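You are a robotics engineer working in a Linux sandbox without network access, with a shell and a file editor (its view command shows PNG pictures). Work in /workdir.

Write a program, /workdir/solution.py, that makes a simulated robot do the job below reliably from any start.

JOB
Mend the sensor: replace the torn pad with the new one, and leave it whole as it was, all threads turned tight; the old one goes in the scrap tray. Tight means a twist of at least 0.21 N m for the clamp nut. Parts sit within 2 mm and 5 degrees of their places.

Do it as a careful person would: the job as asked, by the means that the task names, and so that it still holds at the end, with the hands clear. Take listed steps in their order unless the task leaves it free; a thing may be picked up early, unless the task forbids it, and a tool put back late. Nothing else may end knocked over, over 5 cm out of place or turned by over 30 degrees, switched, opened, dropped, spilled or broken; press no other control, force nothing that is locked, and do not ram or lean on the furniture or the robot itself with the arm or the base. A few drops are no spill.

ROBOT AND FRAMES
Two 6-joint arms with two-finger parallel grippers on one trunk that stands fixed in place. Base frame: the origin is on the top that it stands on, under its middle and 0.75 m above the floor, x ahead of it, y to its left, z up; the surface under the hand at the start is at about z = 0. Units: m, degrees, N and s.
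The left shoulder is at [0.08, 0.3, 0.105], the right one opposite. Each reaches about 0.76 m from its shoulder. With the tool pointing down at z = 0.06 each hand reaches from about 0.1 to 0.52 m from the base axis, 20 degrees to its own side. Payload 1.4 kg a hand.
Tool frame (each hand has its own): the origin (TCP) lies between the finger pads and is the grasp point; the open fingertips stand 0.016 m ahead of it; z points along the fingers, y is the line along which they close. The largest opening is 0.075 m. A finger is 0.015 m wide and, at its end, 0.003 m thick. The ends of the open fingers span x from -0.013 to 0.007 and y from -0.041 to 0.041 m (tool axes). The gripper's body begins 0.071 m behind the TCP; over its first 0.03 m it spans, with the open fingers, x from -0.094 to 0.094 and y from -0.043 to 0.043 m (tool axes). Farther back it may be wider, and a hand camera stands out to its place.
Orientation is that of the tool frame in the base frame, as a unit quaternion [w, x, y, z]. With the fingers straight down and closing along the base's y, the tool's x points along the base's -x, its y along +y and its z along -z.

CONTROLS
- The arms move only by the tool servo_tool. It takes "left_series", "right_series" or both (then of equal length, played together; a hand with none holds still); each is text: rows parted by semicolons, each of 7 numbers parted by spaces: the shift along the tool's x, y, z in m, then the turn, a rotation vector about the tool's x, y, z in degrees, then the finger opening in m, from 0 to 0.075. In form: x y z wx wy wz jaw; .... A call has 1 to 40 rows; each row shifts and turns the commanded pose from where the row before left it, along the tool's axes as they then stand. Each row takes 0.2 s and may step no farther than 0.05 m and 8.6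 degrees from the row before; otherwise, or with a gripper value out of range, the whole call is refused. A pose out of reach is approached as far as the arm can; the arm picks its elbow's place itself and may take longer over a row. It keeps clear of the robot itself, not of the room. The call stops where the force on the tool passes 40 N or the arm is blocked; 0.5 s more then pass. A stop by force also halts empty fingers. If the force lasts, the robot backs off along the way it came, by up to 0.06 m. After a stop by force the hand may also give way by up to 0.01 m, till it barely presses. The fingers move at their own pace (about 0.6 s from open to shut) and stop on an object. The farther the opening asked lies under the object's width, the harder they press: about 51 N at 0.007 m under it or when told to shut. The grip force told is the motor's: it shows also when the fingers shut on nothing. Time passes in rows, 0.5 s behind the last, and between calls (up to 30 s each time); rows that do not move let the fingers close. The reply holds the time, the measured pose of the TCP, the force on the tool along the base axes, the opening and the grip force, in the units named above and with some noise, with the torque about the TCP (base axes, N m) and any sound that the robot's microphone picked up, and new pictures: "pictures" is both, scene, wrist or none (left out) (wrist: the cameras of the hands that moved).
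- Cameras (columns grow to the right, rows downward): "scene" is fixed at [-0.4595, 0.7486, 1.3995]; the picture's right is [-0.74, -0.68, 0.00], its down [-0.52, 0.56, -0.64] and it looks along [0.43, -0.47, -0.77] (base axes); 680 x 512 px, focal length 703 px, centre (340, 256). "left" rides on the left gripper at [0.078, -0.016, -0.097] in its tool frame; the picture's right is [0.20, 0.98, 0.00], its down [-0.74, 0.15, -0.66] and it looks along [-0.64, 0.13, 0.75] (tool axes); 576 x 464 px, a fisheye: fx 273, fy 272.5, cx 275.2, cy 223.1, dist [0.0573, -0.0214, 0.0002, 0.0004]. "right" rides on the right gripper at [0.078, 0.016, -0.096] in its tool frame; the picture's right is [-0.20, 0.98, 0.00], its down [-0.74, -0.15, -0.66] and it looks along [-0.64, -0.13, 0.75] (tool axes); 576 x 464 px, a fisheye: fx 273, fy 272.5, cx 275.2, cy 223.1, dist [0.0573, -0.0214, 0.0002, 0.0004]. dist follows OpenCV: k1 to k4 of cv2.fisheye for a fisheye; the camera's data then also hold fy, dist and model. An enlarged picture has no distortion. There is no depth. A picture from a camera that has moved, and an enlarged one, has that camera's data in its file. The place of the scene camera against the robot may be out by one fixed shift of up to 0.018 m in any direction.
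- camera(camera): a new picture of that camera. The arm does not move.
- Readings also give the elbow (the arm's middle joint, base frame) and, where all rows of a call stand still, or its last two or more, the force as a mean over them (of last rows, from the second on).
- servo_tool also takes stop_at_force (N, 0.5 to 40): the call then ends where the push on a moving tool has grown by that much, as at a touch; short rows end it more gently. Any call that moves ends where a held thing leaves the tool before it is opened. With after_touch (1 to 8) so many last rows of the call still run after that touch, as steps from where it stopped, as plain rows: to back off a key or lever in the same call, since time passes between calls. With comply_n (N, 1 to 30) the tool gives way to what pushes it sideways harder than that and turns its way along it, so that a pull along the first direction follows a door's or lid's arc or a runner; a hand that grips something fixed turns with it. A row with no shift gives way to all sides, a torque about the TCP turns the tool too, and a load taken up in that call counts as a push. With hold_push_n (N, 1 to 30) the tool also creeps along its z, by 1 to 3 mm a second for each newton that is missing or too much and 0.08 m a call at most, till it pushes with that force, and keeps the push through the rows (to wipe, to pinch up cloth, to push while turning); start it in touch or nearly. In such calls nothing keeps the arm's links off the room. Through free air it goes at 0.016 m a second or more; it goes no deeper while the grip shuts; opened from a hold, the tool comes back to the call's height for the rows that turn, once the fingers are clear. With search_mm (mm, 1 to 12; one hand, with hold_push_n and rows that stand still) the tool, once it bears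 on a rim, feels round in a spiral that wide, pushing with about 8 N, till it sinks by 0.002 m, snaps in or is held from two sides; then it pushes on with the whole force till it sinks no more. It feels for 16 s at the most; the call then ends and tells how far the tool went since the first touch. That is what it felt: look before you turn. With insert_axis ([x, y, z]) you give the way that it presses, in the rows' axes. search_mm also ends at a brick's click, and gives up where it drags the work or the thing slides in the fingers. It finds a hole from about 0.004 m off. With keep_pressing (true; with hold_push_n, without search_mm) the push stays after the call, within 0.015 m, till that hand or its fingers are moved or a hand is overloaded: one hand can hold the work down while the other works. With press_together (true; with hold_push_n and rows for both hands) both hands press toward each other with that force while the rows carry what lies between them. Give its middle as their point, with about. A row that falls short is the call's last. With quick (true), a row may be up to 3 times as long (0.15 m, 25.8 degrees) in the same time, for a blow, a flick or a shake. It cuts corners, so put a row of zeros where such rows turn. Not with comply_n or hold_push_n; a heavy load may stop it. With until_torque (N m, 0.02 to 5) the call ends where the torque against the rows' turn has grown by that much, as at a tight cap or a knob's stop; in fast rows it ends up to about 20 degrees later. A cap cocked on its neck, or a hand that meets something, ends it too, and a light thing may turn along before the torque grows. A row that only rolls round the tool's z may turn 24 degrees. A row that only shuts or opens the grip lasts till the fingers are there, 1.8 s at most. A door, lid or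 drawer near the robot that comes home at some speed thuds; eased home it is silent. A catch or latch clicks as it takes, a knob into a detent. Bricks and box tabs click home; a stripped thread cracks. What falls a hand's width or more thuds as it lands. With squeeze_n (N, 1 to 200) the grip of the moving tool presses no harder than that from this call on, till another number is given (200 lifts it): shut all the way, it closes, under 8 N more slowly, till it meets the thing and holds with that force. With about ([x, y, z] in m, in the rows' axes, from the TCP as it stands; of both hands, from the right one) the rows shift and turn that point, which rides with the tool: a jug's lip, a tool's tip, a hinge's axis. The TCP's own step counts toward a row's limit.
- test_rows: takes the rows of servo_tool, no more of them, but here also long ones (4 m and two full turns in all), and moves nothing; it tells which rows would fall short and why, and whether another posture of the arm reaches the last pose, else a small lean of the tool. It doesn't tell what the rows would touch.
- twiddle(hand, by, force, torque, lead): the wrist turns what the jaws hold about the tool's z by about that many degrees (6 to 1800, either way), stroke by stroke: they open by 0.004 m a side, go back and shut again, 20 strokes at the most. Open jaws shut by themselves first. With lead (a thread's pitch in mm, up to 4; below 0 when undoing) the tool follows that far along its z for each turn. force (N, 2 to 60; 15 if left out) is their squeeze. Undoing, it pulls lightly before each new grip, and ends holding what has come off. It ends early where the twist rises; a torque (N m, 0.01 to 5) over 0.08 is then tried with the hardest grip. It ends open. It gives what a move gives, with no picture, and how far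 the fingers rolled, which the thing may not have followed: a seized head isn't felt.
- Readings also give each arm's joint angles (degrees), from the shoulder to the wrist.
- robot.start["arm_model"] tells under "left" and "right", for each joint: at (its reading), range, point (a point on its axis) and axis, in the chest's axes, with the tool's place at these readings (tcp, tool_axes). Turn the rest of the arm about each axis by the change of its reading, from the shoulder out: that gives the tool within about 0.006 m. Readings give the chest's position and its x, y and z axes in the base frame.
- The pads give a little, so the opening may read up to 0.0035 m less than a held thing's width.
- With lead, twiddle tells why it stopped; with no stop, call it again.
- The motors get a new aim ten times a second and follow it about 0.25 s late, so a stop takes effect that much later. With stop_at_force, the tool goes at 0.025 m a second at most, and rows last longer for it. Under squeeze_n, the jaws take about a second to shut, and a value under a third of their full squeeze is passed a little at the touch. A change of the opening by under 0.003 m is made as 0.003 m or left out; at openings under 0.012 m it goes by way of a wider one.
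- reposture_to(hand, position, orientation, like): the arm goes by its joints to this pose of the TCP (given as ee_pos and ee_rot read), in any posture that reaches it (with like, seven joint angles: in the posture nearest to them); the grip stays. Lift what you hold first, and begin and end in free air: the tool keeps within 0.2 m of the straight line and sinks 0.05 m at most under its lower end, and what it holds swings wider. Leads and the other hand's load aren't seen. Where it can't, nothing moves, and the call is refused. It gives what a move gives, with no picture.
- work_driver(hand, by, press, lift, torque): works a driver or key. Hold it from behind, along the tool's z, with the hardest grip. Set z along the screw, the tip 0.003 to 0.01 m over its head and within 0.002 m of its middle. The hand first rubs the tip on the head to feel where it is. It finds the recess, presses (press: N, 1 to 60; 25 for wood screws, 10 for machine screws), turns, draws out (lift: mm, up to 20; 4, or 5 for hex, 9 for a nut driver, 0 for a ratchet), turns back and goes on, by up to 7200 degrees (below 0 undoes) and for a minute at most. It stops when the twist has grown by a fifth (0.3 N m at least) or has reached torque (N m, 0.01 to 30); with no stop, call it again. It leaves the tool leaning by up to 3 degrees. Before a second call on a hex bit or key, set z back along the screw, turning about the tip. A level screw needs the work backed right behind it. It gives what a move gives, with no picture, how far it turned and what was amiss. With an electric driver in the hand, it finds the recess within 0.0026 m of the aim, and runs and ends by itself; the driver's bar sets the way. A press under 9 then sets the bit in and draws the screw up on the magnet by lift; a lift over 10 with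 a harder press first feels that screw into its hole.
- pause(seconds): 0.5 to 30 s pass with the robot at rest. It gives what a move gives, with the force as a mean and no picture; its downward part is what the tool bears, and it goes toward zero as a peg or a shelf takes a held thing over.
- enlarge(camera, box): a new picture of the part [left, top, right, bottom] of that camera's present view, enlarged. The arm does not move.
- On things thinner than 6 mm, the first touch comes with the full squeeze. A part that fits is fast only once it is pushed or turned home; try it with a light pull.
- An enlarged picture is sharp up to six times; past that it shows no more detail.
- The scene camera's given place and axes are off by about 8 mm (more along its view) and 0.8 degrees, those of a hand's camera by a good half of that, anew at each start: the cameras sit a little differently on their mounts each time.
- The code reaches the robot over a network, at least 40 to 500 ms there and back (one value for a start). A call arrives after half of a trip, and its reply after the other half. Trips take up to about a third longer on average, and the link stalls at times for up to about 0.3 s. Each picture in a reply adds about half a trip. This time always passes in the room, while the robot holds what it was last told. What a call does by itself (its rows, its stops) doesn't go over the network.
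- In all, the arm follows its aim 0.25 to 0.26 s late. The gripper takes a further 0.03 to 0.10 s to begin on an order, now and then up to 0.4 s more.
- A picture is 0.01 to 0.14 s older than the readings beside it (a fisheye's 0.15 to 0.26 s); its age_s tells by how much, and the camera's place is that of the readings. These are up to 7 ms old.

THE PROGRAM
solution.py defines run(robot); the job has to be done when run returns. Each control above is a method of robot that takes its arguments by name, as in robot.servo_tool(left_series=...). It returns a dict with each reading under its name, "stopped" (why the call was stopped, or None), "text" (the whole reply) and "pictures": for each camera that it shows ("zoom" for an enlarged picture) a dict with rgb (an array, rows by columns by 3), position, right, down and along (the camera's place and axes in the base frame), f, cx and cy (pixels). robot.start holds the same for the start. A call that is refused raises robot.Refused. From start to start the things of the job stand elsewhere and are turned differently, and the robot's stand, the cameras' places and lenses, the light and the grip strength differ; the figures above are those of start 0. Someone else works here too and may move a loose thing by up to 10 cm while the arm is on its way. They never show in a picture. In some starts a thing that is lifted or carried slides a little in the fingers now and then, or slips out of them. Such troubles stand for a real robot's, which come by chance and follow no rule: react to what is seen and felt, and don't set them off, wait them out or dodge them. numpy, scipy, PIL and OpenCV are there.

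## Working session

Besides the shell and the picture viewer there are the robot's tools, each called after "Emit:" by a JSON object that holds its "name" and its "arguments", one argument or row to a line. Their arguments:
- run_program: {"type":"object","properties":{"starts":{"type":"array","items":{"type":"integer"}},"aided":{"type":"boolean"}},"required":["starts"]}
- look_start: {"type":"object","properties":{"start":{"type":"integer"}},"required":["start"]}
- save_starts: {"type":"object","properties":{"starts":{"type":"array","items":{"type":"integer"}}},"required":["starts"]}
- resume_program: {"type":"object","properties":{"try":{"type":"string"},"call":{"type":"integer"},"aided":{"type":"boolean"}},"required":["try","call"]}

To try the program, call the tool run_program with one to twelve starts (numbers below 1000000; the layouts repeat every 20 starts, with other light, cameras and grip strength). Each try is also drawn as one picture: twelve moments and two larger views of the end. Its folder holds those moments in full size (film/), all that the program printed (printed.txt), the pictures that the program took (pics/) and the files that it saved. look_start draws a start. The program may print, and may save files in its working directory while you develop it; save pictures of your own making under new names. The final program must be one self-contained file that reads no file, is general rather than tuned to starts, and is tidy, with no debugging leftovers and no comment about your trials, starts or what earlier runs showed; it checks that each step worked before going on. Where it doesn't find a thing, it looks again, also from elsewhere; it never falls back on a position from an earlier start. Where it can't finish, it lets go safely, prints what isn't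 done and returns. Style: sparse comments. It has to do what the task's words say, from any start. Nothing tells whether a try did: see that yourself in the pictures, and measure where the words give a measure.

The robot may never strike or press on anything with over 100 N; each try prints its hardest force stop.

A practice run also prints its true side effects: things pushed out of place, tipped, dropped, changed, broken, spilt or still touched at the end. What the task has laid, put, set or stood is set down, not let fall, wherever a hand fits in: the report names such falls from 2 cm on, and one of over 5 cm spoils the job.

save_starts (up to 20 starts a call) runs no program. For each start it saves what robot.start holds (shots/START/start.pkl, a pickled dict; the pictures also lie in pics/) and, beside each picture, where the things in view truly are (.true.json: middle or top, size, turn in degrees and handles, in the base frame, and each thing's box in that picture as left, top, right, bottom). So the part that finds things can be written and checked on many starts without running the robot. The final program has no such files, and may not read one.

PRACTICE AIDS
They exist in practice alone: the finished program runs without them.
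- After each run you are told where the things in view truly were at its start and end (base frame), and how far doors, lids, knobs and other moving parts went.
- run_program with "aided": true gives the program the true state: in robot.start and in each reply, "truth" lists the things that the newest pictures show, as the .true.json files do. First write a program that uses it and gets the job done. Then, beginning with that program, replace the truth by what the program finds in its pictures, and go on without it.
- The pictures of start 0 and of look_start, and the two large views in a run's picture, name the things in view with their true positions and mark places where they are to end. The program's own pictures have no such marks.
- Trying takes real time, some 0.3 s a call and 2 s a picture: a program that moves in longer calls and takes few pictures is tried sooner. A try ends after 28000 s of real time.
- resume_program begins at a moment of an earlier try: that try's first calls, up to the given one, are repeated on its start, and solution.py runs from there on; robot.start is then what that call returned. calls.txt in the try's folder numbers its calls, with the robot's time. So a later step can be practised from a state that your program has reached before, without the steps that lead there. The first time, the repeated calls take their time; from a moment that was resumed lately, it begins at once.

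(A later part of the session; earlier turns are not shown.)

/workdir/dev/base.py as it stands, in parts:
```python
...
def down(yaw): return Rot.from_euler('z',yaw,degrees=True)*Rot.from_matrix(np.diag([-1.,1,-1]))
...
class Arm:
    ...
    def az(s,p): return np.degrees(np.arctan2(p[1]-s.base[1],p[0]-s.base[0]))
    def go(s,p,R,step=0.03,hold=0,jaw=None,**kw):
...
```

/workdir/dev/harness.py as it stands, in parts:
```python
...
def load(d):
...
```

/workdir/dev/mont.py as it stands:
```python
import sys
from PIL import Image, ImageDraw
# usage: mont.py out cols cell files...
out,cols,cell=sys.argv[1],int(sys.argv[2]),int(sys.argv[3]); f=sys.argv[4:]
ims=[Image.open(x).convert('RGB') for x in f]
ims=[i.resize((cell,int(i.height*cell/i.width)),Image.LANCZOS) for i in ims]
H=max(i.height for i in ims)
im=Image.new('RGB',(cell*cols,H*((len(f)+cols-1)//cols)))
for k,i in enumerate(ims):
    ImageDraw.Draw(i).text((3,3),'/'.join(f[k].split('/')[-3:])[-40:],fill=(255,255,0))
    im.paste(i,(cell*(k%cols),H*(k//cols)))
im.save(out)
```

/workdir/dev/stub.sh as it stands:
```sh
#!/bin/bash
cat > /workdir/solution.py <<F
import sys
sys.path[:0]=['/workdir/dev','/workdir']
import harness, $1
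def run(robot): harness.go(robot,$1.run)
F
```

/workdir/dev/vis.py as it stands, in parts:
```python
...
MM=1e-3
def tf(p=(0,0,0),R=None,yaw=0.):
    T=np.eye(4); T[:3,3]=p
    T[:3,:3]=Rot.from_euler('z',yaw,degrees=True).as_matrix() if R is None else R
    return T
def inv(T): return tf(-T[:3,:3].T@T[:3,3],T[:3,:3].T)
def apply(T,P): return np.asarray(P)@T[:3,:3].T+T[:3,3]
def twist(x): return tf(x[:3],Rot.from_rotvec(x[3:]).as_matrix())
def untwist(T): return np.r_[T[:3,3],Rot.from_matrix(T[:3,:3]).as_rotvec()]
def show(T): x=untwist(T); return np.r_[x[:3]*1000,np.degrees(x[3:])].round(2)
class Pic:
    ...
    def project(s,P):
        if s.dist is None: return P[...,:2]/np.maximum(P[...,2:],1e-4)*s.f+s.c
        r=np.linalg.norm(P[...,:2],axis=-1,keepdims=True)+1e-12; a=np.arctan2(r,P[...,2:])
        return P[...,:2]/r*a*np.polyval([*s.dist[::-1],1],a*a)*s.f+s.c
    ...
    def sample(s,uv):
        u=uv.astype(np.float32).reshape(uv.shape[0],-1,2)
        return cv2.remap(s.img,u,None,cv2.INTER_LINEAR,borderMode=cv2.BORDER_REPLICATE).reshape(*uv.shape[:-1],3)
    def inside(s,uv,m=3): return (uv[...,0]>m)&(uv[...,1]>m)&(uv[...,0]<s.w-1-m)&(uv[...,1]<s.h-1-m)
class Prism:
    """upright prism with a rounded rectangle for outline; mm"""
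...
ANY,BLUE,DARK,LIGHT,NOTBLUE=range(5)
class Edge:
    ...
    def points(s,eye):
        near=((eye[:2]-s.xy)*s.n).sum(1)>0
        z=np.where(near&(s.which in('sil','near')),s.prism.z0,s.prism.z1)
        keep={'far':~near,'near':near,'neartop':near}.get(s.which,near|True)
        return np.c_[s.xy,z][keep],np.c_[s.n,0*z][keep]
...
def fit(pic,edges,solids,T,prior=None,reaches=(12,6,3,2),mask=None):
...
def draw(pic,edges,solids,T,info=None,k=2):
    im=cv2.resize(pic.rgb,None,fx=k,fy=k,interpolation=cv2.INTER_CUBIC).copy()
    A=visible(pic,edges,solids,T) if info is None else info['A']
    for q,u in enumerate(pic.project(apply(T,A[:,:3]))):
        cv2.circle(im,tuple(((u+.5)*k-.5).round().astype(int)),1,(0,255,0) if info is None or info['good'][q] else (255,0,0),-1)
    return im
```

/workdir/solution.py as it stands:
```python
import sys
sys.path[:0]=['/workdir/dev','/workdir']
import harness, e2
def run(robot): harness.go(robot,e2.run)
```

View /workdir/dev/z.png

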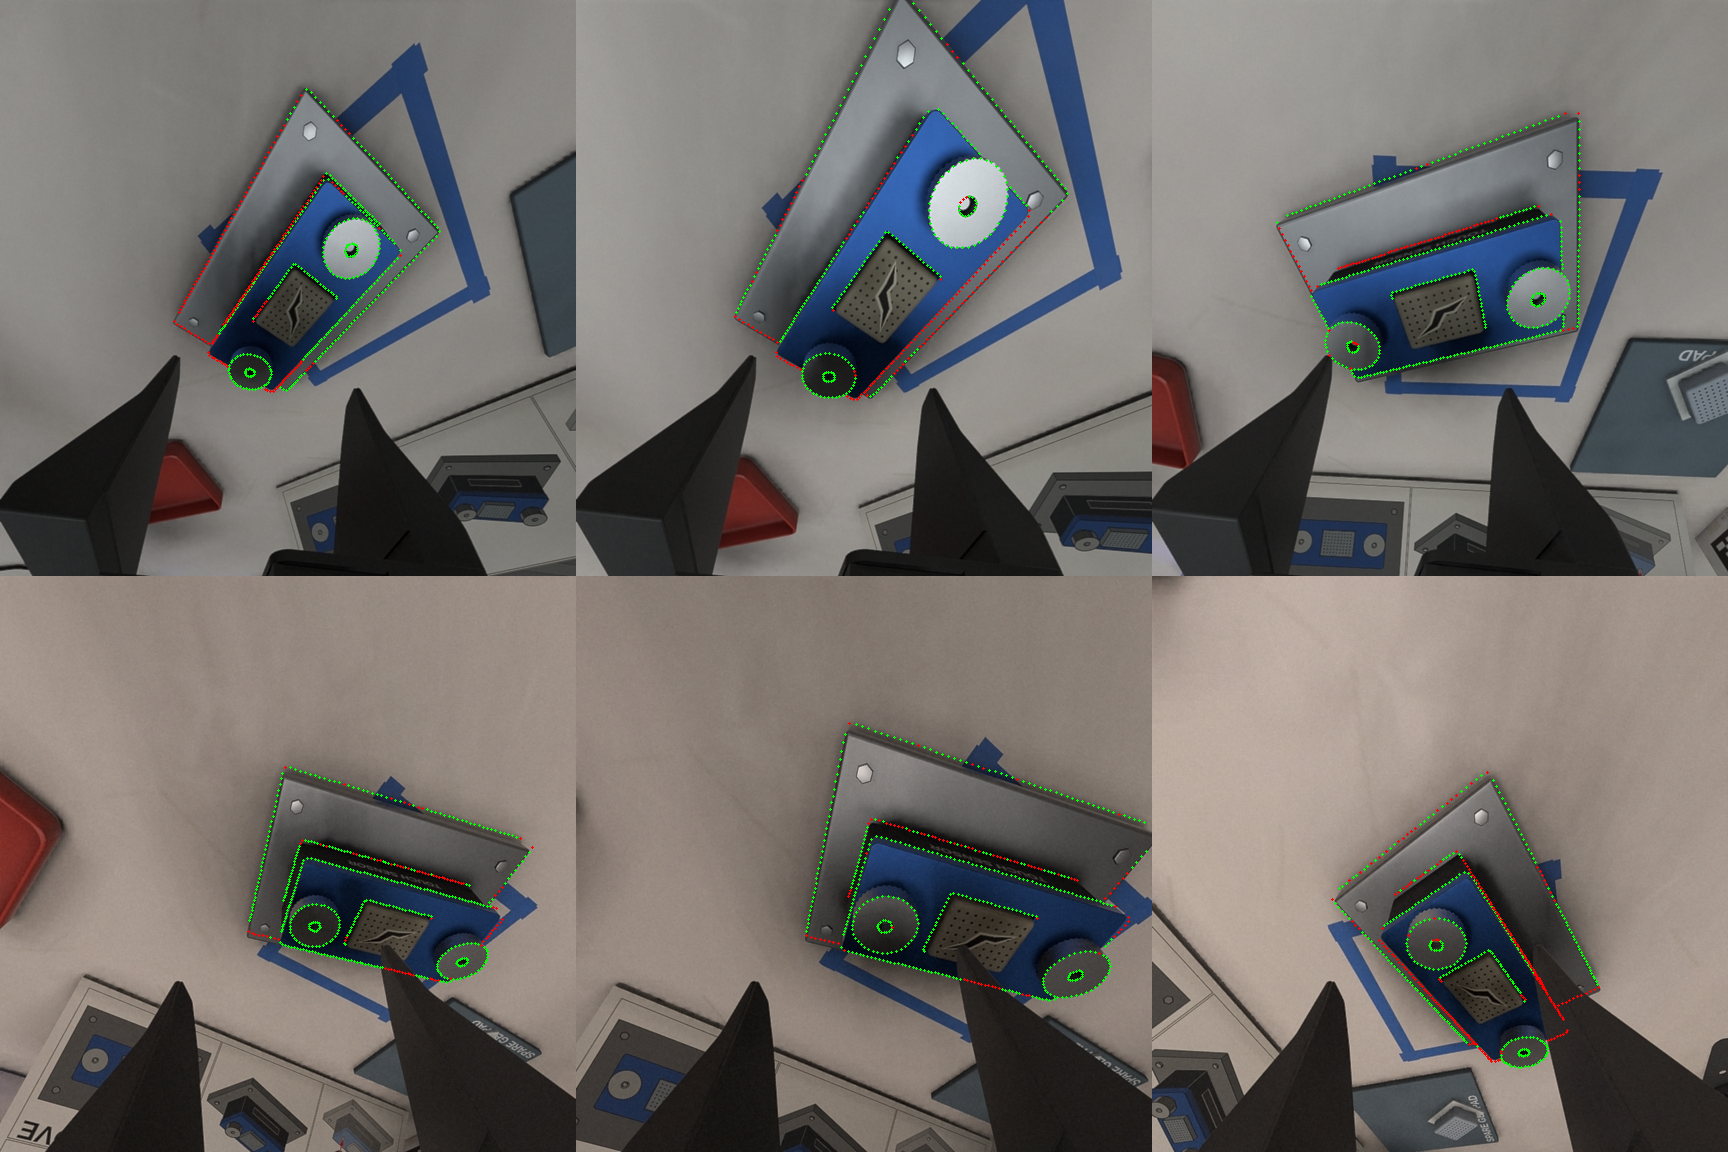

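```bash
cd /workdir; cat > dev/bundle.py <<'E'
from vis import *
def bundle(views,build,p0,iters=8,free=None,reach=(6,6,4,4,3,3,2,2,2,2,2,2),masks=None):
    """views: list of [pic,T,key]; build(p,key)->edges,solids"""
    p=dict(p0); names=free or list(p)
    for it in range(iters):
        Hs=np.eye(len(names))*.3; gs=np.array([-(p[k]-p0[k])*.3 for k in names]); qs=[]; stats={}
        for v in views:
            pic,T,key=v[:3]; E,S=build(p,key); mask=v[3] if len(v)>3 else None
            T,q,info=fit(pic,E,S,T,None,(reach[it],),mask); v[1]=T; qs.append(q)
            A=info['A']; uv=info['uv']; n=info['n']; eye=inv(T)[:3,3]
            res=lambda T,P:((pic.project(apply(T,P))-uv)*n).sum(1)
            r0=res(T,A[:,:3]); w=(info['st']>0)*A[:,7]/(1+(r0/(reach[it]/3))**2)**2
            Jt=np.array([res(T@twist(d),A[:,:3])-r0 for d in np.eye(6)*1e-5]).T/1e-5
            Jp=[]
            for k in names:
                E2,_=build({**p,k:p[k]+.01},key); P=A[:,:3].copy()
                for i,(a,b) in enumerate(zip(E,E2)):
                    m=A[:,8]==i
                    if not m.any(): continue
                    Pa,_=a.points(eye); Pb,_=b.points(eye)
                    if len(Pa)==len(Pb) and abs(Pa-Pb).max()<1e-9: continue
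                    if len(Pa)!=len(Pb) or abs(Pa-Pb).max()>1e-4:
                        E3,_=build({**p,k:p[k]-.01},key); Pb,_=E3[i].points(eye)
                        if len(Pa)!=len(Pb) or abs(Pa-Pb).max()>1e-4: continue
                        Pb=2*Pa-Pb
                    j=np.linalg.norm(P[m][:,None]-Pa[None],axis=-1).argmin(1); P[m]+=(Pb-Pa)[j]
                Jp.append((res(T,P)-r0)/.01)
            Jp=np.array(Jp).T; Htt=Jt.T@(Jt*w[:,None])+np.eye(6)*1e-3; Htp=Jt.T@(Jp*w[:,None]); K=np.linalg.solve(Htt,Htp).T
            Hs+=Jp.T@(Jp*w[:,None])-K@Htp; gs+=-Jp.T@(w*r0)+K@(Jt.T@(w*r0))
            for i,e in enumerate(E): stats.setdefault(e.name,[]).extend(r0[A[:,8]==i])
        d=np.linalg.solve(Hs,gs)
        for k,x in zip(names,d): p[k]+=x
    print('q %.2f'%np.mean(qs),{k:round(float(v),2) for k,v in p.items()})
    print({k:(len(v),round(float(np.median(v)),2),round(float(np.mean(abs(np.array(v))<1)),2)) for k,v in stats.items() if v})
    return p
E
cat > dev/geo3.py <<'E'
import sys; sys.path[:0]=['dev']
from bundle import *
import pickle
res=pickle.load(open('dev/geo2.pkl','rb'))
p0=dict(pa=160,pb=110,pz=11,pz0=0,fa=120,fb=54,fz0=48,wa=42,wb=32,nz=70,nd=27.4,hd=6,hz=70,ba=120,bb=46,bz=12,sp=46,fx=0,fy=0)
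def build(p,key):
    PLATE=Prism(p['pa'],p['pb'],2,p['pz0'],p['pz']); BODY=Prism(p['ba'],p['bb'],1.5,p['bz'],48); at=(p['fx'],p['fy'])
    FRAME=Prism(p['fa'],p['fb'],3,p['fz0'],56,at); WIN=Prism(p['wa'],p['wb'],0,48,56,at); GEL=Prism(40,30,3,47,61)
    NUTS=[Prism(p['nd'],p['nd'],p['nd']/2,56,p['nz'],(x*p['sp'],0)) for x in(-1,1)]; HOLES=[Prism(p['hd'],p['hd'],p['hd']/2,56,p['nz'],(x*p['sp'],0)) for x in(-1,1)]
    edges=[Edge(PLATE,DARK,'far',name='plate',step=3.1*MM),Edge(PLATE,DARK,'near',.3,name='plate_near',step=3.1*MM),Edge(FRAME,BLUE,'far',name='frame',step=2.1*MM),Edge(FRAME,BLUE,'near',name='frame_near',step=2.1*MM),Edge(WIN,NOTBLUE,'top',name='win',step=1.9*MM),Edge(BODY,DARK,'near',.3,name='body',step=2.1*MM)]
    edges+=[Edge(n,ANY,'top',name='nut') for n in NUTS]+[Edge(n,DARK,'top',name='hole') for n in HOLES]
    return edges,[BODY,FRAME,GEL]+NUTS
for d,R in res.items():
    views=[[r[2],r[4],0] for r in R]
    p=bundle(views,build,p0,10,[k for k in p0 if k not in('sp','hz')])
    for v,r in zip(views,R):
        pic,T=v[:2]; C=r[3]@inv(T); print(r[0],np.r_[(C[:3,3]-pic.read[:3,3])*1000,show(C@inv(pic.read))[3:]].round(2))
    R[:]=[(*r[:4],v[1]) for r,v in zip(R,views)]
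pickle.dump(res,open('dev/geo3.pkl','wb'))
E,S=build(p,0)
cv2.imwrite('dev/z.png',np.hstack([draw(views[i][0],E,S,*fit(views[i][0],E,S,views[i][1],None,(2,))[::2])[:900,150:1050] for i in (1,22)])[...,::-1])
E
time python3 dev/geo3.py
```

```text
q 0.88 {'pa': 158.86, 'pb': 109.34, 'pz': 15.55, 'pz0': -1.29, 'fa': 119.81, 'fb': 53.69, 'fz0': 47.48, 'wa': 41.6, 'wb': 31.46, 'nz': 71.13, 'nd': 27.65, 'hd': 6.21, 'hz': 70.0, 'ba': 118.66, 'bb': 47.39, 'bz': 17.16, 'sp': 46.0, 'fx': -0.05, 'fy': 0.07}
{'plate': (2345, 0.0, 0.86), 'plate_near': (633, 0.27, 0.46), 'frame': (2024, 0.04, 0.91), 'frame_near': (1136, 0.03, 0.79), 'win': (871, 0.04, 0.91), 'body': (870, 0.0, 0.86), 'nut': (1849, 0.03, 0.93), 'hole': (744, 0.1, 0.87)}
left [-3.45 -3.2  -6.18 -1.24 -2.45 -1.52]
left [-3.9  -2.15 -6.15 -1.04 -2.45 -1.62]
left [-5.96 -0.27 -6.84 -0.42 -2.6  -1.66]
left [-10.15  -0.13  -5.07   0.02  -2.58  -1.74]
left [-4.96  0.03 -6.56 -0.58 -2.84 -1.2 ]
left [-5.17 -2.43 -7.9  -1.16 -2.75 -1.45]
left [-3.15 -6.46 -4.76 -1.41 -2.08 -1.56]
left [-3.07 -8.68 -2.91 -1.43 -1.44 -1.27]
left [-2.3  -1.24 -6.09 -1.18 -2.61 -1.77]
left [-1.36 -1.56 -6.7  -1.54 -2.39 -1.61]
left [-1.51 -1.93 -4.66 -0.52 -2.98 -1.14]
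left [-1.68 -1.84 -4.56 -0.87 -2.7  -1.44]
right [-13.15   4.74  -4.62   4.01   0.39  -1.69]
right [-13.5    4.42  -5.15   3.63   0.47  -1.67]
right [-13.31   2.14  -8.18   3.51   0.89  -2.01]
right [-12.73   0.23  -7.72   3.46   1.24  -2.04]
right [-14.31   2.58  -7.99   3.75   0.85  -1.49]
right [-11.9    3.29  -5.9    4.09   0.11  -1.58]
right [-10.83   4.61  -0.2    3.8   -0.04  -1.62]
right [-9.48  5.74  5.22  3.72 -0.12 -1.48]
right [-14.46   4.96  -4.76   3.59   0.73  -1.71]
right [-14.61   4.83  -6.22   3.89   0.37  -1.87]
right [-14.05   5.01  -3.52   3.33   0.56  -0.47]
right [-13.95   5.3   -2.87   3.7    0.42  -0.78]
q 0.82 {'pa': 159.48, 'pb': 109.66, 'pz': 15.1, 'pz0': -4.15, 'fa': 119.9, 'fb': 53.82, 'fz0': 48.0, 'wa': 41.57, 'wb': 31.31, 'nz': 71.34, 'nd': 27.59, 'hd': 6.25, 'hz': 70.0, 'ba': 119.14, 'bb': 47.21, 'bz': 12.74, 'sp': 46.0, 'fx': 0.02, 'fy': 0.06}
{'plate': (2146, 0.0, 0.89), 'plate_near': (857, -0.1, 0.38), 'frame': (1815, 0.04, 0.87), 'frame_near': (1416, 0.02, 0.88), 'win': (835, 0.04, 0.96), 'body': (1207, 0.89, 0.35), 'nut': (1822, 0.02, 0.91), 'hole': (736, 0.09, 0.87)}
left [-11.97   0.02   5.05  -2.06  -0.92   2.1 ]
left [-12.67   0.63   5.44  -1.48  -0.79   1.84]
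left [-11.84  -0.69   6.69  -1.64  -1.18   1.2 ]
left [-9.98 -3.86  9.73 -1.67 -1.6   1.54]
left [-10.56  -3.2    6.89  -1.97  -1.3    2.65]
left [-13.28   0.06   4.39  -1.81  -0.86   2.35]
left [-11.76   1.81   5.31  -1.51  -0.77   2.4 ]
left [-6.8   3.05  6.4  -1.12 -0.53  2.74]
left [-9.96  1.92  5.47 -1.7  -1.13  1.32]
left [-7.68 -0.85  1.34 -2.92 -2.23  1.8 ]
left [-12.81   5.28   5.44  -1.69  -0.26   1.48]
left [-11.58   2.54   5.76  -2.03  -1.02   1.71]
right [ -3.55   2.37 -13.79  -1.09  -3.21  -0.42]
right [ -2.78   1.74 -11.95  -1.63  -2.45   0.12]
right [-0.96  3.73 -8.58 -1.65 -2.3  -0.57]
right [-2.36  4.56 -5.28 -1.76 -2.44 -0.7 ]
right [ 0.89  4.03 -8.24 -1.5  -2.36  0.61]
right [ -2.15   0.05 -12.72  -1.56  -2.79   0.45]
right [ -4.02  -0.3  -15.37  -2.09  -2.64   0.9 ]
right [ -6.23  -0.82 -16.98  -2.13  -2.53   0.76]
right [ -2.39   1.65 -14.26  -1.03  -3.09  -0.55]
right [ -2.33   1.21 -16.78  -0.47  -3.82  -0.08]
right [ -0.67   4.25 -11.61  -1.56  -2.35  -0.69]
right [  0.28   1.66 -12.89  -1.15  -3.18  -0.34]
real	0m39.929s
user	0m39.031s
sys	0m1.003s
```

View /workdir/dev/z.png

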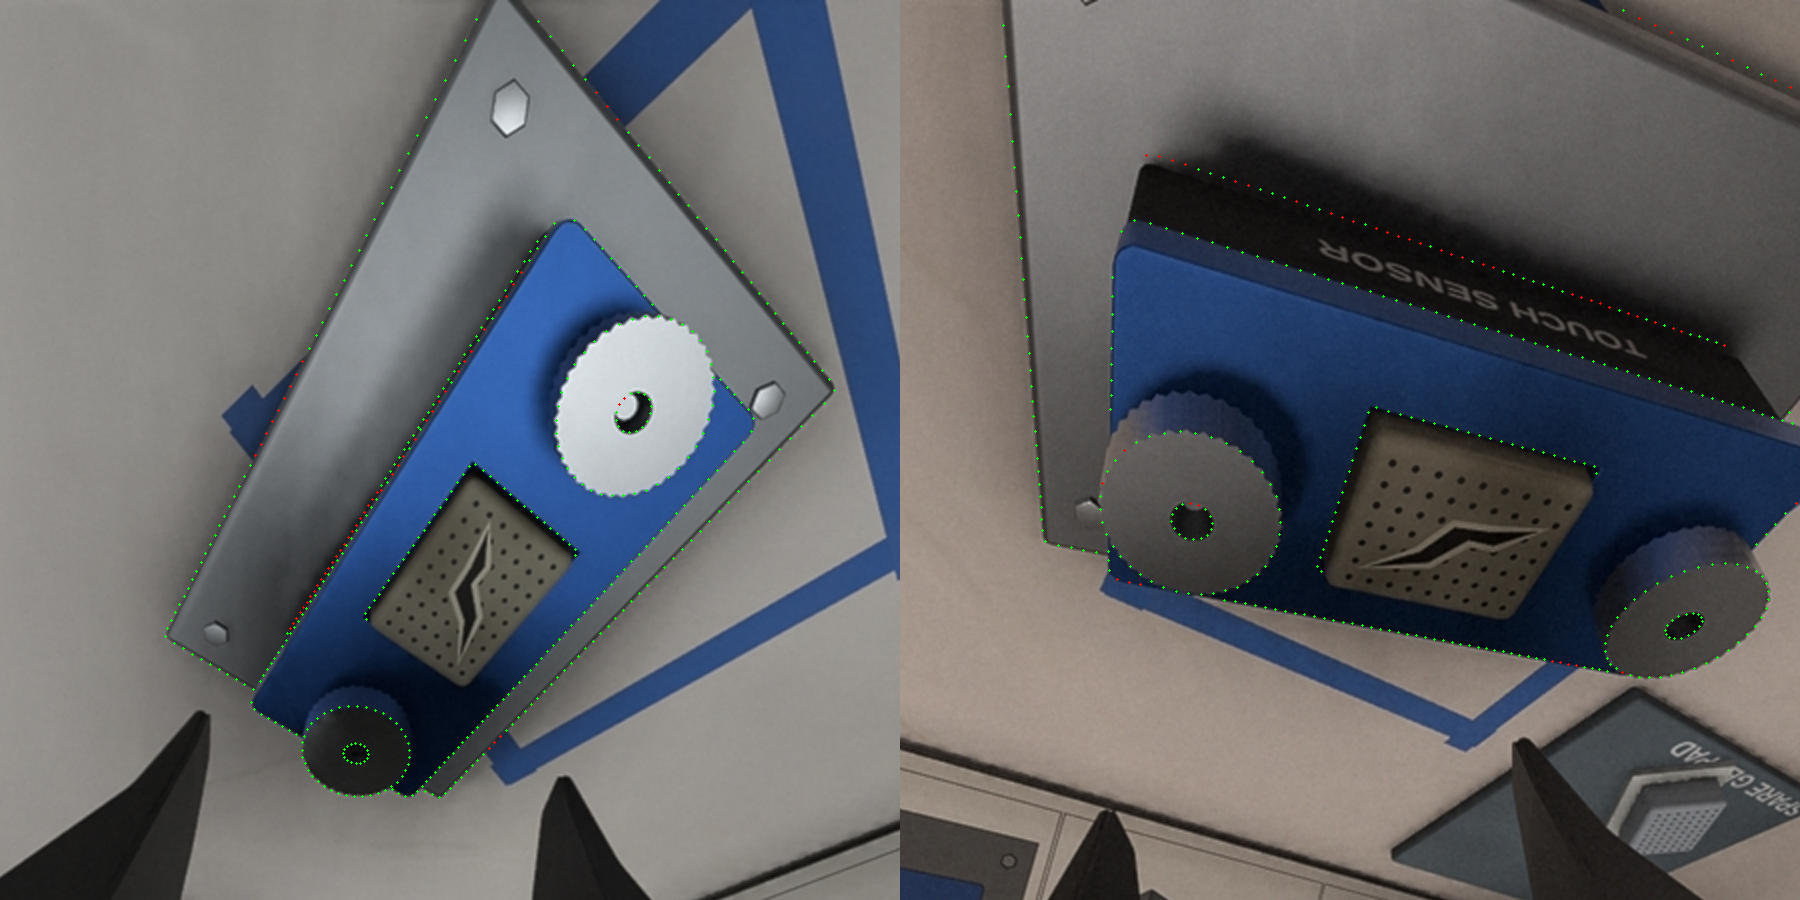

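```bash
cd /workdir; cat > dev/e3.py <<'E'
from base import *
from vis import Pic,inv,apply
def run(robot):
    sc=Pic(robot.start['pictures']['scene'])
    for h,p in(('right',[0.2,-0.45,0.09]),('left',[0.2,0.5,0.09])):
        a=Arm(robot,h); az=a.az(p)
        a.go([0.3,a.p[1],0.14],down(0))
        a.go(p,down(az),hold=2)
        for w in (0.075,0.06,0.045,0.03,0.015,0.0):
            r=a.go(a.p,a.R,jaw=w,hold=5); print(r[h+'_width'])
            robot.enlarge(camera=h,box=[130,130,430,400] if h=='left' else [120,130,420,400])
    for yaw,w in ((0,0.0),(0,0.028),(90,0.028),(45,0.028)):
        r=a.go([0.22,0.5,0.09],down(yaw),jaw=w,hold=5)
        u=sc.project(apply(inv(sc.read),a.p+[0,0,0.03]))
        robot.enlarge(camera='scene',box=[int(u[0]-60),int(u[1]-45),int(u[0]+60),int(u[1]+45)])
E
dev/stub.sh e3
```

```text
(no output)
```

Emit:
{"name": "run_program", "arguments": {
  "starts": [4]
}}

```text
start 4: the program ran to its end; ended at 48 s after 36 calls; force stops 0; side effects: none; picture: runs/006_start4/film.png
truly, at the start (base frame, m): touch sensor middle [0.214, 0.164, 0.032], turned -100.0 degrees; pad middle [0.311, 0.461, 0.009], turned -9.0 degrees; clamp frame middle [0.214, 0.164, 0.052], turned -100.0 degrees; clamp nut middle [0.222, 0.21, 0.063], turned -100.0 degrees; clamp nut middle [0.206, 0.119, 0.063], turned -100.0 degrees; torn pad middle [0.214, 0.164, 0.052], turned -100.0 degrees; scrap top [0.322, -0.265, 0.004], turned -83.0 degrees; kitting board middle [0.385, 0.35, 0.004], turned -107.0 degrees; scrap tray middle [0.322, -0.265, 0.013], turned -83.0 degrees; small white box middle [0.531, 0.451, 0.034], turned -90.0 degrees; violet test lamp middle [0.486, -0.486, 0.042], turned 142.0 degrees; test lamp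 switch middle [0.467, -0.511, 0.03], turned to 7.0 degrees (shut -7.0, open 7.0); leaflet middle [0.539, -0.023, 0.133], turned -95.0 degrees; tracker power switch middle [0.495, -0.65, 0.051], turned to -7.0 degrees (shut -7.0, open 7.0); grey lead middle [0.126, -0.594, 0.011]; log key middle [0.495, -0.7, 0.048], slid to -0.0 (shut 0.0, open 0.005)
truly, at the end (base frame, m): touch sensor middle [0.214, 0.164, 0.032], turned -100.0 degrees; pad middle [0.311, 0.461, 0.009], turned -9.0 degrees; clamp frame middle [0.214, 0.164, 0.052], turned -100.0 degrees; clamp nut middle [0.222, 0.21, 0.063], turned -100.0 degrees; clamp nut middle [0.206, 0.119, 0.063], turned -100.0 degrees; torn pad middle [0.214, 0.164, 0.052], turned -100.0 degrees; scrap top [0.322, -0.265, 0.004], turned -83.0 degrees; grey lead middle [0.126, -0.594, 0.011]; grey plug middle [0.028, -0.57, 0.015], turned -90.0 degrees; scrap tray middle [0.322, -0.265, 0.013], turned -83.0 degrees; kitting board middle [0.385, 0.35, 0.004], turned -107.0 degrees; grey plug middle [0.028, -0.618, 0.015], turned -90.0 degrees; yellow lead middle [0.125, -0.688, 0.011]; test lamp switch middle [0.467, -0.511, 0.03], turned to 7.0 degrees (shut -7.0, open 7.0); yellow plug middle [0.028, -0.664, 0.015], turned -90.0 degrees; table scale middle [0.33, 0.775, 0.009], turned -90.0 degrees
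truly, parts that move: test lamp switch turns from -7 (shut) to 7 (open) degrees: 7 at the start, 7 to 7 on the way, 7 at the end; tracker power switch turns from -7 (shut) to 7 (open) degrees: -7 at the start, -7 to -7 on the way, -7 at the end; log key slides from 0 (shut) to 5 (open) mm: -0 at the start, -0 to -0 on the way, -0 at the end; table scale tare button slides from 0 (shut) to 2 (open) mm: -0 at the start, -0 to -0 on the way, -0 at the end
```

```bash
cd /workdir; d=$(ls -d runs/*|tail -1); grep -v cmd $d/out.txt|xargs; z=($d/pics/*zoom.png); python3 dev/mont.py dev/z.png 3 640 ${z[6]} ${z[9]} ${z[@]:12}
```

```text
0.0751 0.0598 0.0449 0.0299 0.015 0.0 0.0751 0.0598 0.0449 0.0299 0.015 0.0 real 54 s
```

View /workdir/dev/z.png

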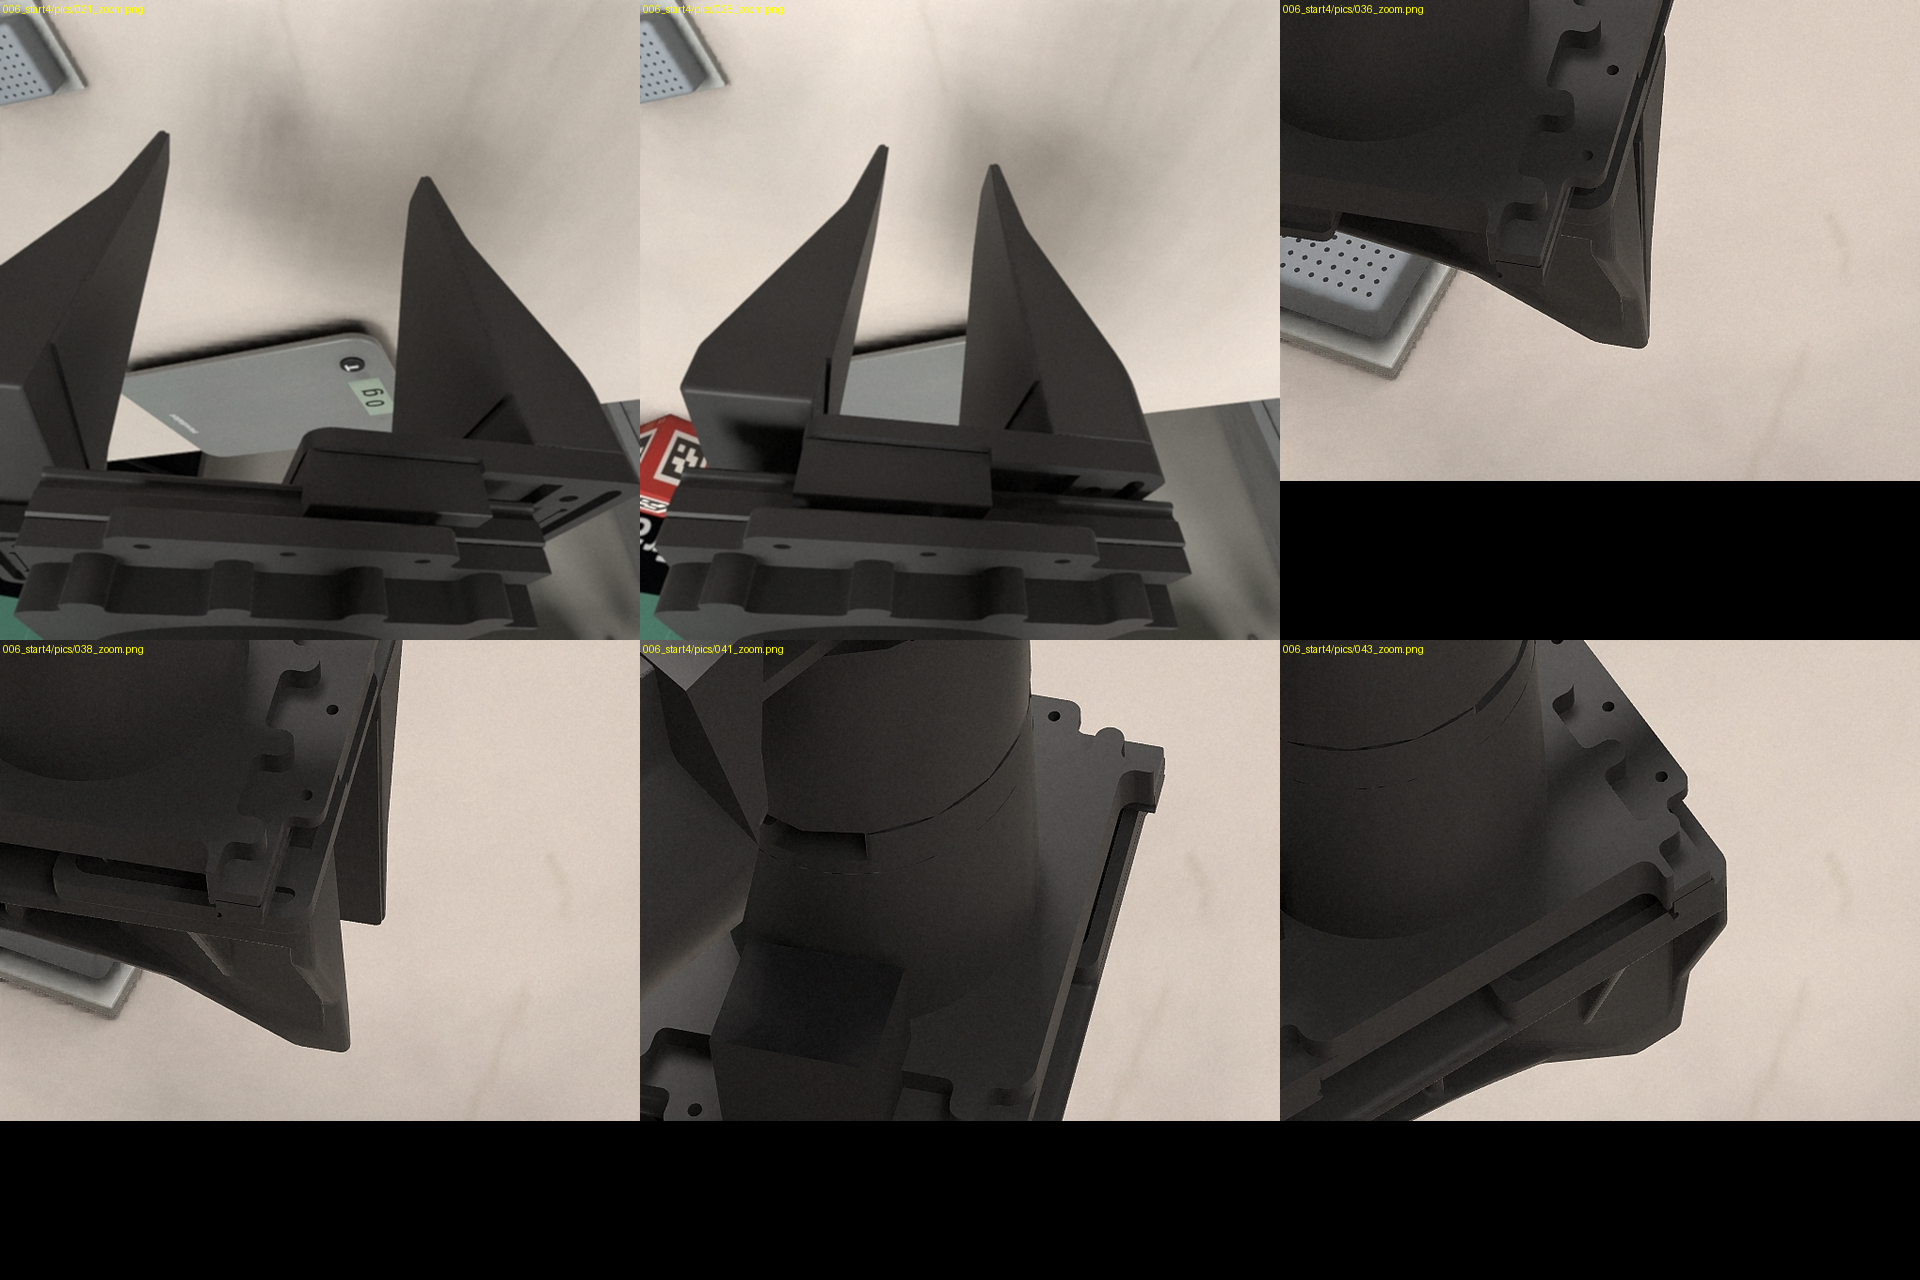

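```bash
cd /workdir; cat > dev/fing.py <<'E'
import sys; sys.path[:0]=['dev']
from vis import *
import harness,pickle
def tool(r,h):
    q=r[h+'_ee_rot']; return tf(r[h+'_ee_pos'],Rot.from_quat([*q[1:],q[0]]).as_matrix())
for h in('left','right'):
    X=[inv(tool(d,h))@Pic(d['pictures'][h]).read for d in (pickle.load(open(f'shots/{s}/start.pkl','rb')) for s in range(20))]
    v=np.array([untwist(x) for x in X]); print(h,v.mean(0),v.std(0), [ (pickle.load(open(f'shots/{s}/start.pkl','rb'))['pictures'][h]['f']) for s in range(5)])
    Xn=twist(v.mean(0)); print(Xn)
    L=harness.load('runs/006_start4'); D=[]
    for n,kw,r in L:
        if 'clock' in r: last=r
        if n=='enlarge' and kw['camera']==h: D.append((last[h+'_width'],Pic(r['pictures']['zoom'])))
    phis=np.radians(np.r_[np.arange(30,36,.25),np.arange(36,62,1.5)]); s=np.linspace(-.8,.8,2401); out=[]
    for ph in phis:
        d=np.c_[-np.sin(ph)+0*s,s,np.cos(ph)+0*s]@Xn[:3,:3]; rows=[]
        for w,pic in D[:5]:
            uv=pic.project(d); I=pic.sample(uv[None])[0].mean(1); ok=pic.inside(uv,1); th=125
            k=np.where((I[:-1]>th)!=(I[1:]>th))[0]; k=k[ok[k]]
            e=s[k]+(th-I[k])/(I[k+1]-I[k])*(s[1]-s[0]); 
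            if len(e)==4: rows.append([w,*e])
        if len(rows)>=3:
            rows=np.array(rows); o=[]
            for j,sg in zip(range(1,5),(-1,-1,1,1)):
                a,b=np.polyfit(sg*rows[:,0]/2,rows[:,j],1); rho=1/a
                o.append(Xn[:3,3]+[-np.sin(ph)*rho,b*rho,np.cos(ph)*rho])
            if h=='left' or len(out)%4==0: print('%.2f'%np.degrees(ph),len(rows),*[(x*1000).round(1) for x in o])
            out.append(o)
E
python3 dev/fing.py
```

```text
left [ 0.0782 -0.0163 -0.096  -0.5994 -0.4881  1.3035] [0.0002 0.0002 0.0003 0.0013 0.0015 0.0013] [273.0, 273.0, 273.0, 273.0, 273.0]
[[ 0.2031 -0.7385 -0.643   0.0782]
 [ 0.9792  0.1533  0.1332 -0.0163]
 [ 0.0002 -0.6566  0.7542 -0.096 ]
 [ 0.      0.      0.      1.    ]]
32.75 4 [ 5.6 -5.7 16.9] [ 5.6 -4.5 16.9] [ 4.7 -2.5 18.4] [ 6.4 -0.4 15.6]
33.00 4 [ 5.5 -6.2 16. ] [ 4.5 -3.4 17.5] [ 4.3 -3.  17.8] [ 6.1  0.  15. ]
33.25 4 [ 5.3 -6.4 15.2] [ 3.6 -3.4 17.8] [ 3.4 -3.  18.1] [ 6.   0.2 14.1]
33.50 4 [ 5.2 -6.7 14.3] [ 2.9 -3.4 17.8] [ 2.7 -3.  18.1] [ 6.3  0.3 12.7]
33.75 4 [ 5.3 -6.8 13.1] [ 2.1 -3.5 18. ] [ 2.3 -3.1 17.7] [ 6.2  0.5 11.8]
34.00 4 [ 5.3 -7.  12.2] [ 1.4 -3.4 17.9] [ 1.3 -3.  18. ] [ 6.   0.8 11.1]
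34.25 4 [ 5.2 -7.2 11.2] [ 0.7 -3.4 17.9] [ 0.6 -3.  18. ] [ 6.1  1.  10. ]
34.50 4 [ 5.3 -7.3 10.1] [-0.1 -3.4 17.9] [-0.3 -2.9 18.3] [6.  1.2 9.1]
34.75 4 [ 5.2 -7.5  9.2] [-0.8 -3.5 18. ] [-0.9 -3.  18.1] [5.9 1.4 8.2]
35.00 4 [ 5.3 -7.7  8.2] [-1.5 -3.4 17.9] [-1.8 -3.  18.3] [6.  1.5 7.2]
35.25 4 [ 5.3 -7.9  7.2] [-2.2 -3.4 17.8] [-2.6 -2.9 18.3] [6.  1.7 6.2]
35.50 5 [ 5.3 -8.   6.2] [-1.1 -3.  15.2] [-3.3 -3.  18.2] [6.  1.9 5.3]
35.75 4 [ 5.2 -8.2  5.4] [-3.8 -3.4 17.9] [-3.9 -3.  18.1] [5.9 2.1 4.5]
36.00 5 [ 5.3 -8.4  4.4] [-2.5 -3.  15. ] [-4.6 -3.  18. ] [5.9 2.2 3.6]
37.50 5 [ 5.3 -9.3 -0.9] [-5.7 -3.  13.4] [-7.8 -3.  16.1] [ 5.6  3.3 -1.3]
39.00 5 [  5.2 -10.2  -5.9] [-8.6 -3.1 11.2] [-10.1  -3.   13.1] [ 5.4  4.3 -6. ]
40.50 5 [  5.3 -11.2 -10.7] [-11.4  -3.1   8.9] [-12.8  -2.9  10.5] [  5.6   5.2 -11. ]
42.00 5 [  5.3 -12.9 -15.1] [-14.2  -3.2   6.6] [-15.2  -3.    7.7] [  5.5   7.1 -15.2]
43.50 5 [  5.3 -14.6 -19.1] [-17.   -3.3   4.4] [-17.5  -2.9   4.9] [  5.7   8.6 -19.5]
45.00 5 [  5.3 -16.2 -23.1] [-19.7  -3.4   1.9] [-19.8  -2.8   2.1] [  5.6  10.3 -23.4]
46.50 5 [  5.2 -17.8 -26.7] [-22.   -3.5  -0.9] [-22.4  -2.6  -0.5] [  5.7  11.7 -27.2]
48.00 5 [  5.2 -19.3 -30.3] [-24.5  -3.7  -3.5] [-24.7  -2.5  -3.3] [  5.7  13.1 -30.7]
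49.50 5 [  5.2 -20.7 -33.6] [-26.9  -3.8  -6.2] [-27.1  -2.3  -6. ] [  5.8  14.4 -34.2]
51.00 5 [  5.2 -22.  -36.9] [-29.3  -4.   -8.9] [-29.4  -2.1  -8.9] [  5.8  15.8 -37.3]
52.50 4 [  5.5 -23.2 -40.2] [-31.1  -4.1 -12.1] [-215.7   39.7  129.5] [  6.1  16.8 -40.7]
54.00 5 [-256.6 -107.9  147.3] [ 553.7   11.5 -441.4] [-59.5  -7.9   4. ] [ 2241.8 -1510.6 -1667.9]
right [ 0.0785  0.0162 -0.0968 -0.5158 -0.6325  1.6905] [0.0005 0.0007 0.0004 0.0016 0.0019 0.0011] [273.0, 273.0, 273.0, 273.0, 273.0]
[[-0.2033 -0.7381 -0.6433  0.0785]
 [ 0.9791 -0.1538 -0.133   0.0162]
 [-0.0008 -0.6569  0.754  -0.0968]
 [ 0.      0.      0.      1.    ]]
60.00 3 [-41.4   0.6 -27.6] [ 981.7  167.7 -618.2] [ 163.4  -26.  -145.8] [ 198.3  -40.5 -166. ]
```

```bash
cd /workdir; cat > dev/kin1.py <<'E'
import sys; sys.path[:0]=['dev']
from vis import *
import harness,pickle
from scipy.optimize import least_squares
res=pickle.load(open('dev/geo3.pkl','rb'))
def tool(r,h):
    q=r[h+'_ee_rot']; return tf(r[h+'_ee_pos'],Rot.from_quat([*q[1:],q[0]]).as_matrix())
J=[0,1,3,4,5,6]
def mk(m):
    at=np.radians(m['at'])[J]; pt=np.array(m['point'])[J]+[0,0,.105]; ax=np.array(m['axis'])[J]; T0=tf(np.array(m['tcp'])+[0,0,.105],Rot.from_matrix(np.array(m['tool_axes']).T).as_matrix())
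    def fk(q):
        T=np.eye(4)
        for a,p,d in zip(ax,pt,q-at):
            R=Rot.from_rotvec(a*d).as_matrix(); T=T@tf(p-R@p,R)
        return T@T0
    return fk
for d,R in res.items():
    L=harness.load(d)
    for h in('left','right'):
        fk=mk(L[0][2]['arm_model'][h]); D=[r for r in R if r[0]==h]
        Q=np.radians([r[1][h+'_joint angles'] for r in D])[:,J]
        print('fk err',np.abs([show(inv(fk(q))@tool(r[1],h)) for q,r in zip(Q,D)]).max(0))
        sg=np.sign(np.diff(np.vstack([Q[:1]-np.radians([[40,20,-20,3,0,-10]]),Q]),axis=0))
        for bl in(0,1):
          def f(x):
            o=[]
            for q,s,r in zip(Q,sg,D):
                X=inv(tool(r[1],h))@r[2].read@twist(x[6:12])
                C=tool(r[1],h)@inv(fk(q))@fk(q+x[:6]+bl*s*x[15:21])@X
                Ct=tf([x[12],x[13],-.0005])@r[3]@tf(yaw=np.degrees(x[14]))@inv(r[4])
                e=untwist(inv(r[3])@C@inv(Ct)@r[3]@tf([0,0,.056])); e[2]-=.056
                o+=[*e[:3]/.0005,*e[3:]/.004]
            return np.r_[o,x[:6]/.03,x[6:9]/.003,x[9:12]/.005,x[12:14]/.0004,x[14]/.005,x[15:]/.02]
          s=least_squares(f,np.zeros(21)); e=s.fun[:6*len(D)].reshape(-1,6)*[.5,.5,.5,.23,.23,.23]
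          print(d,h,'off',np.degrees(s.x[:6]).round(1),'cam',(s.x[6:9]*1e3).round(1),'bl',np.degrees(s.x[15:]).round(2),'rms',e.std(0).round(2))
E
python3 dev/kin1.py
```

```text
fk err [0.28 0.41 0.47 0.09 0.11 0.09]
runs/004_start19 left off [ 1.5 -0.7  1.8 -2.8  1.1 -1. ] cam [ 2.   0.5 -0.5] bl [0. 0. 0. 0. 0. 0.] rms [0.88 0.79 0.63 0.13 0.23 0.17]
runs/004_start19 left off [ 1.5 -0.6  1.9 -2.9  1.2 -1. ] cam [ 2.1  0.8 -0.9] bl [-0.05 -0.06 -0.06 -0.09 -0.08 -0.15] rms [0.81 0.58 0.62 0.14 0.18 0.13]
fk err [0.47 0.35 0.37 0.1  0.14 0.12]
runs/004_start19 right off [ 1.1 -2.   2.8 -3.6 -2.4  1.7] cam [-0.  -1.6 -0.1] bl [0. 0. 0. 0. 0. 0.] rms [0.65 0.86 0.96 0.27 0.19 0.22]
runs/004_start19 right off [ 1.2 -2.   3.2 -3.9 -2.4  1.9] cam [-0.2 -0.6 -1.3] bl [-0.05 -0.05 -0.14 -0.13  0.18 -0.04] rms [0.48 0.79 0.88 0.29 0.17 0.22]
fk err [0.42 0.46 0.41 0.09 0.1  0.15]
runs/004_start1 left off [ 0.9 -1.6  4.3 -4.5 -0.2  2.6] cam [  3.2   8.9 -16. ] bl [0. 0. 0. 0. 0. 0.] rms [2.03 1.59 0.79 0.19 0.54 0.48]
runs/004_start1 left off [ 0.9 -1.5  4.1 -4.4 -0.2  2.7] cam [  3.4   8.5 -16. ] bl [-0.02 -0.05 -0.08 -0.22  0.01 -0.45] rms [1.83 1.38 0.76 0.17 0.48 0.29]
fk err [0.49 0.38 0.52 0.06 0.17 0.14]
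runs/004_start1 right off [ 1.4 -0.1  1.6 -1.8  3.4  0.5] cam [-3.1 -2.6  4.1] bl [0. 0. 0. 0. 0. 0.] rms [0.77 1.5  0.49 0.48 0.24 0.53]
runs/004_start1 right off [ 1.3  0.1  1.3 -1.7  3.4  0.4] cam [-2.3 -2.9  3.7] bl [-0.06 -0.06 -0.04 -0.17 -0.19 -0.42] rms [0.51 0.96 0.37 0.37 0.26 0.27]
```

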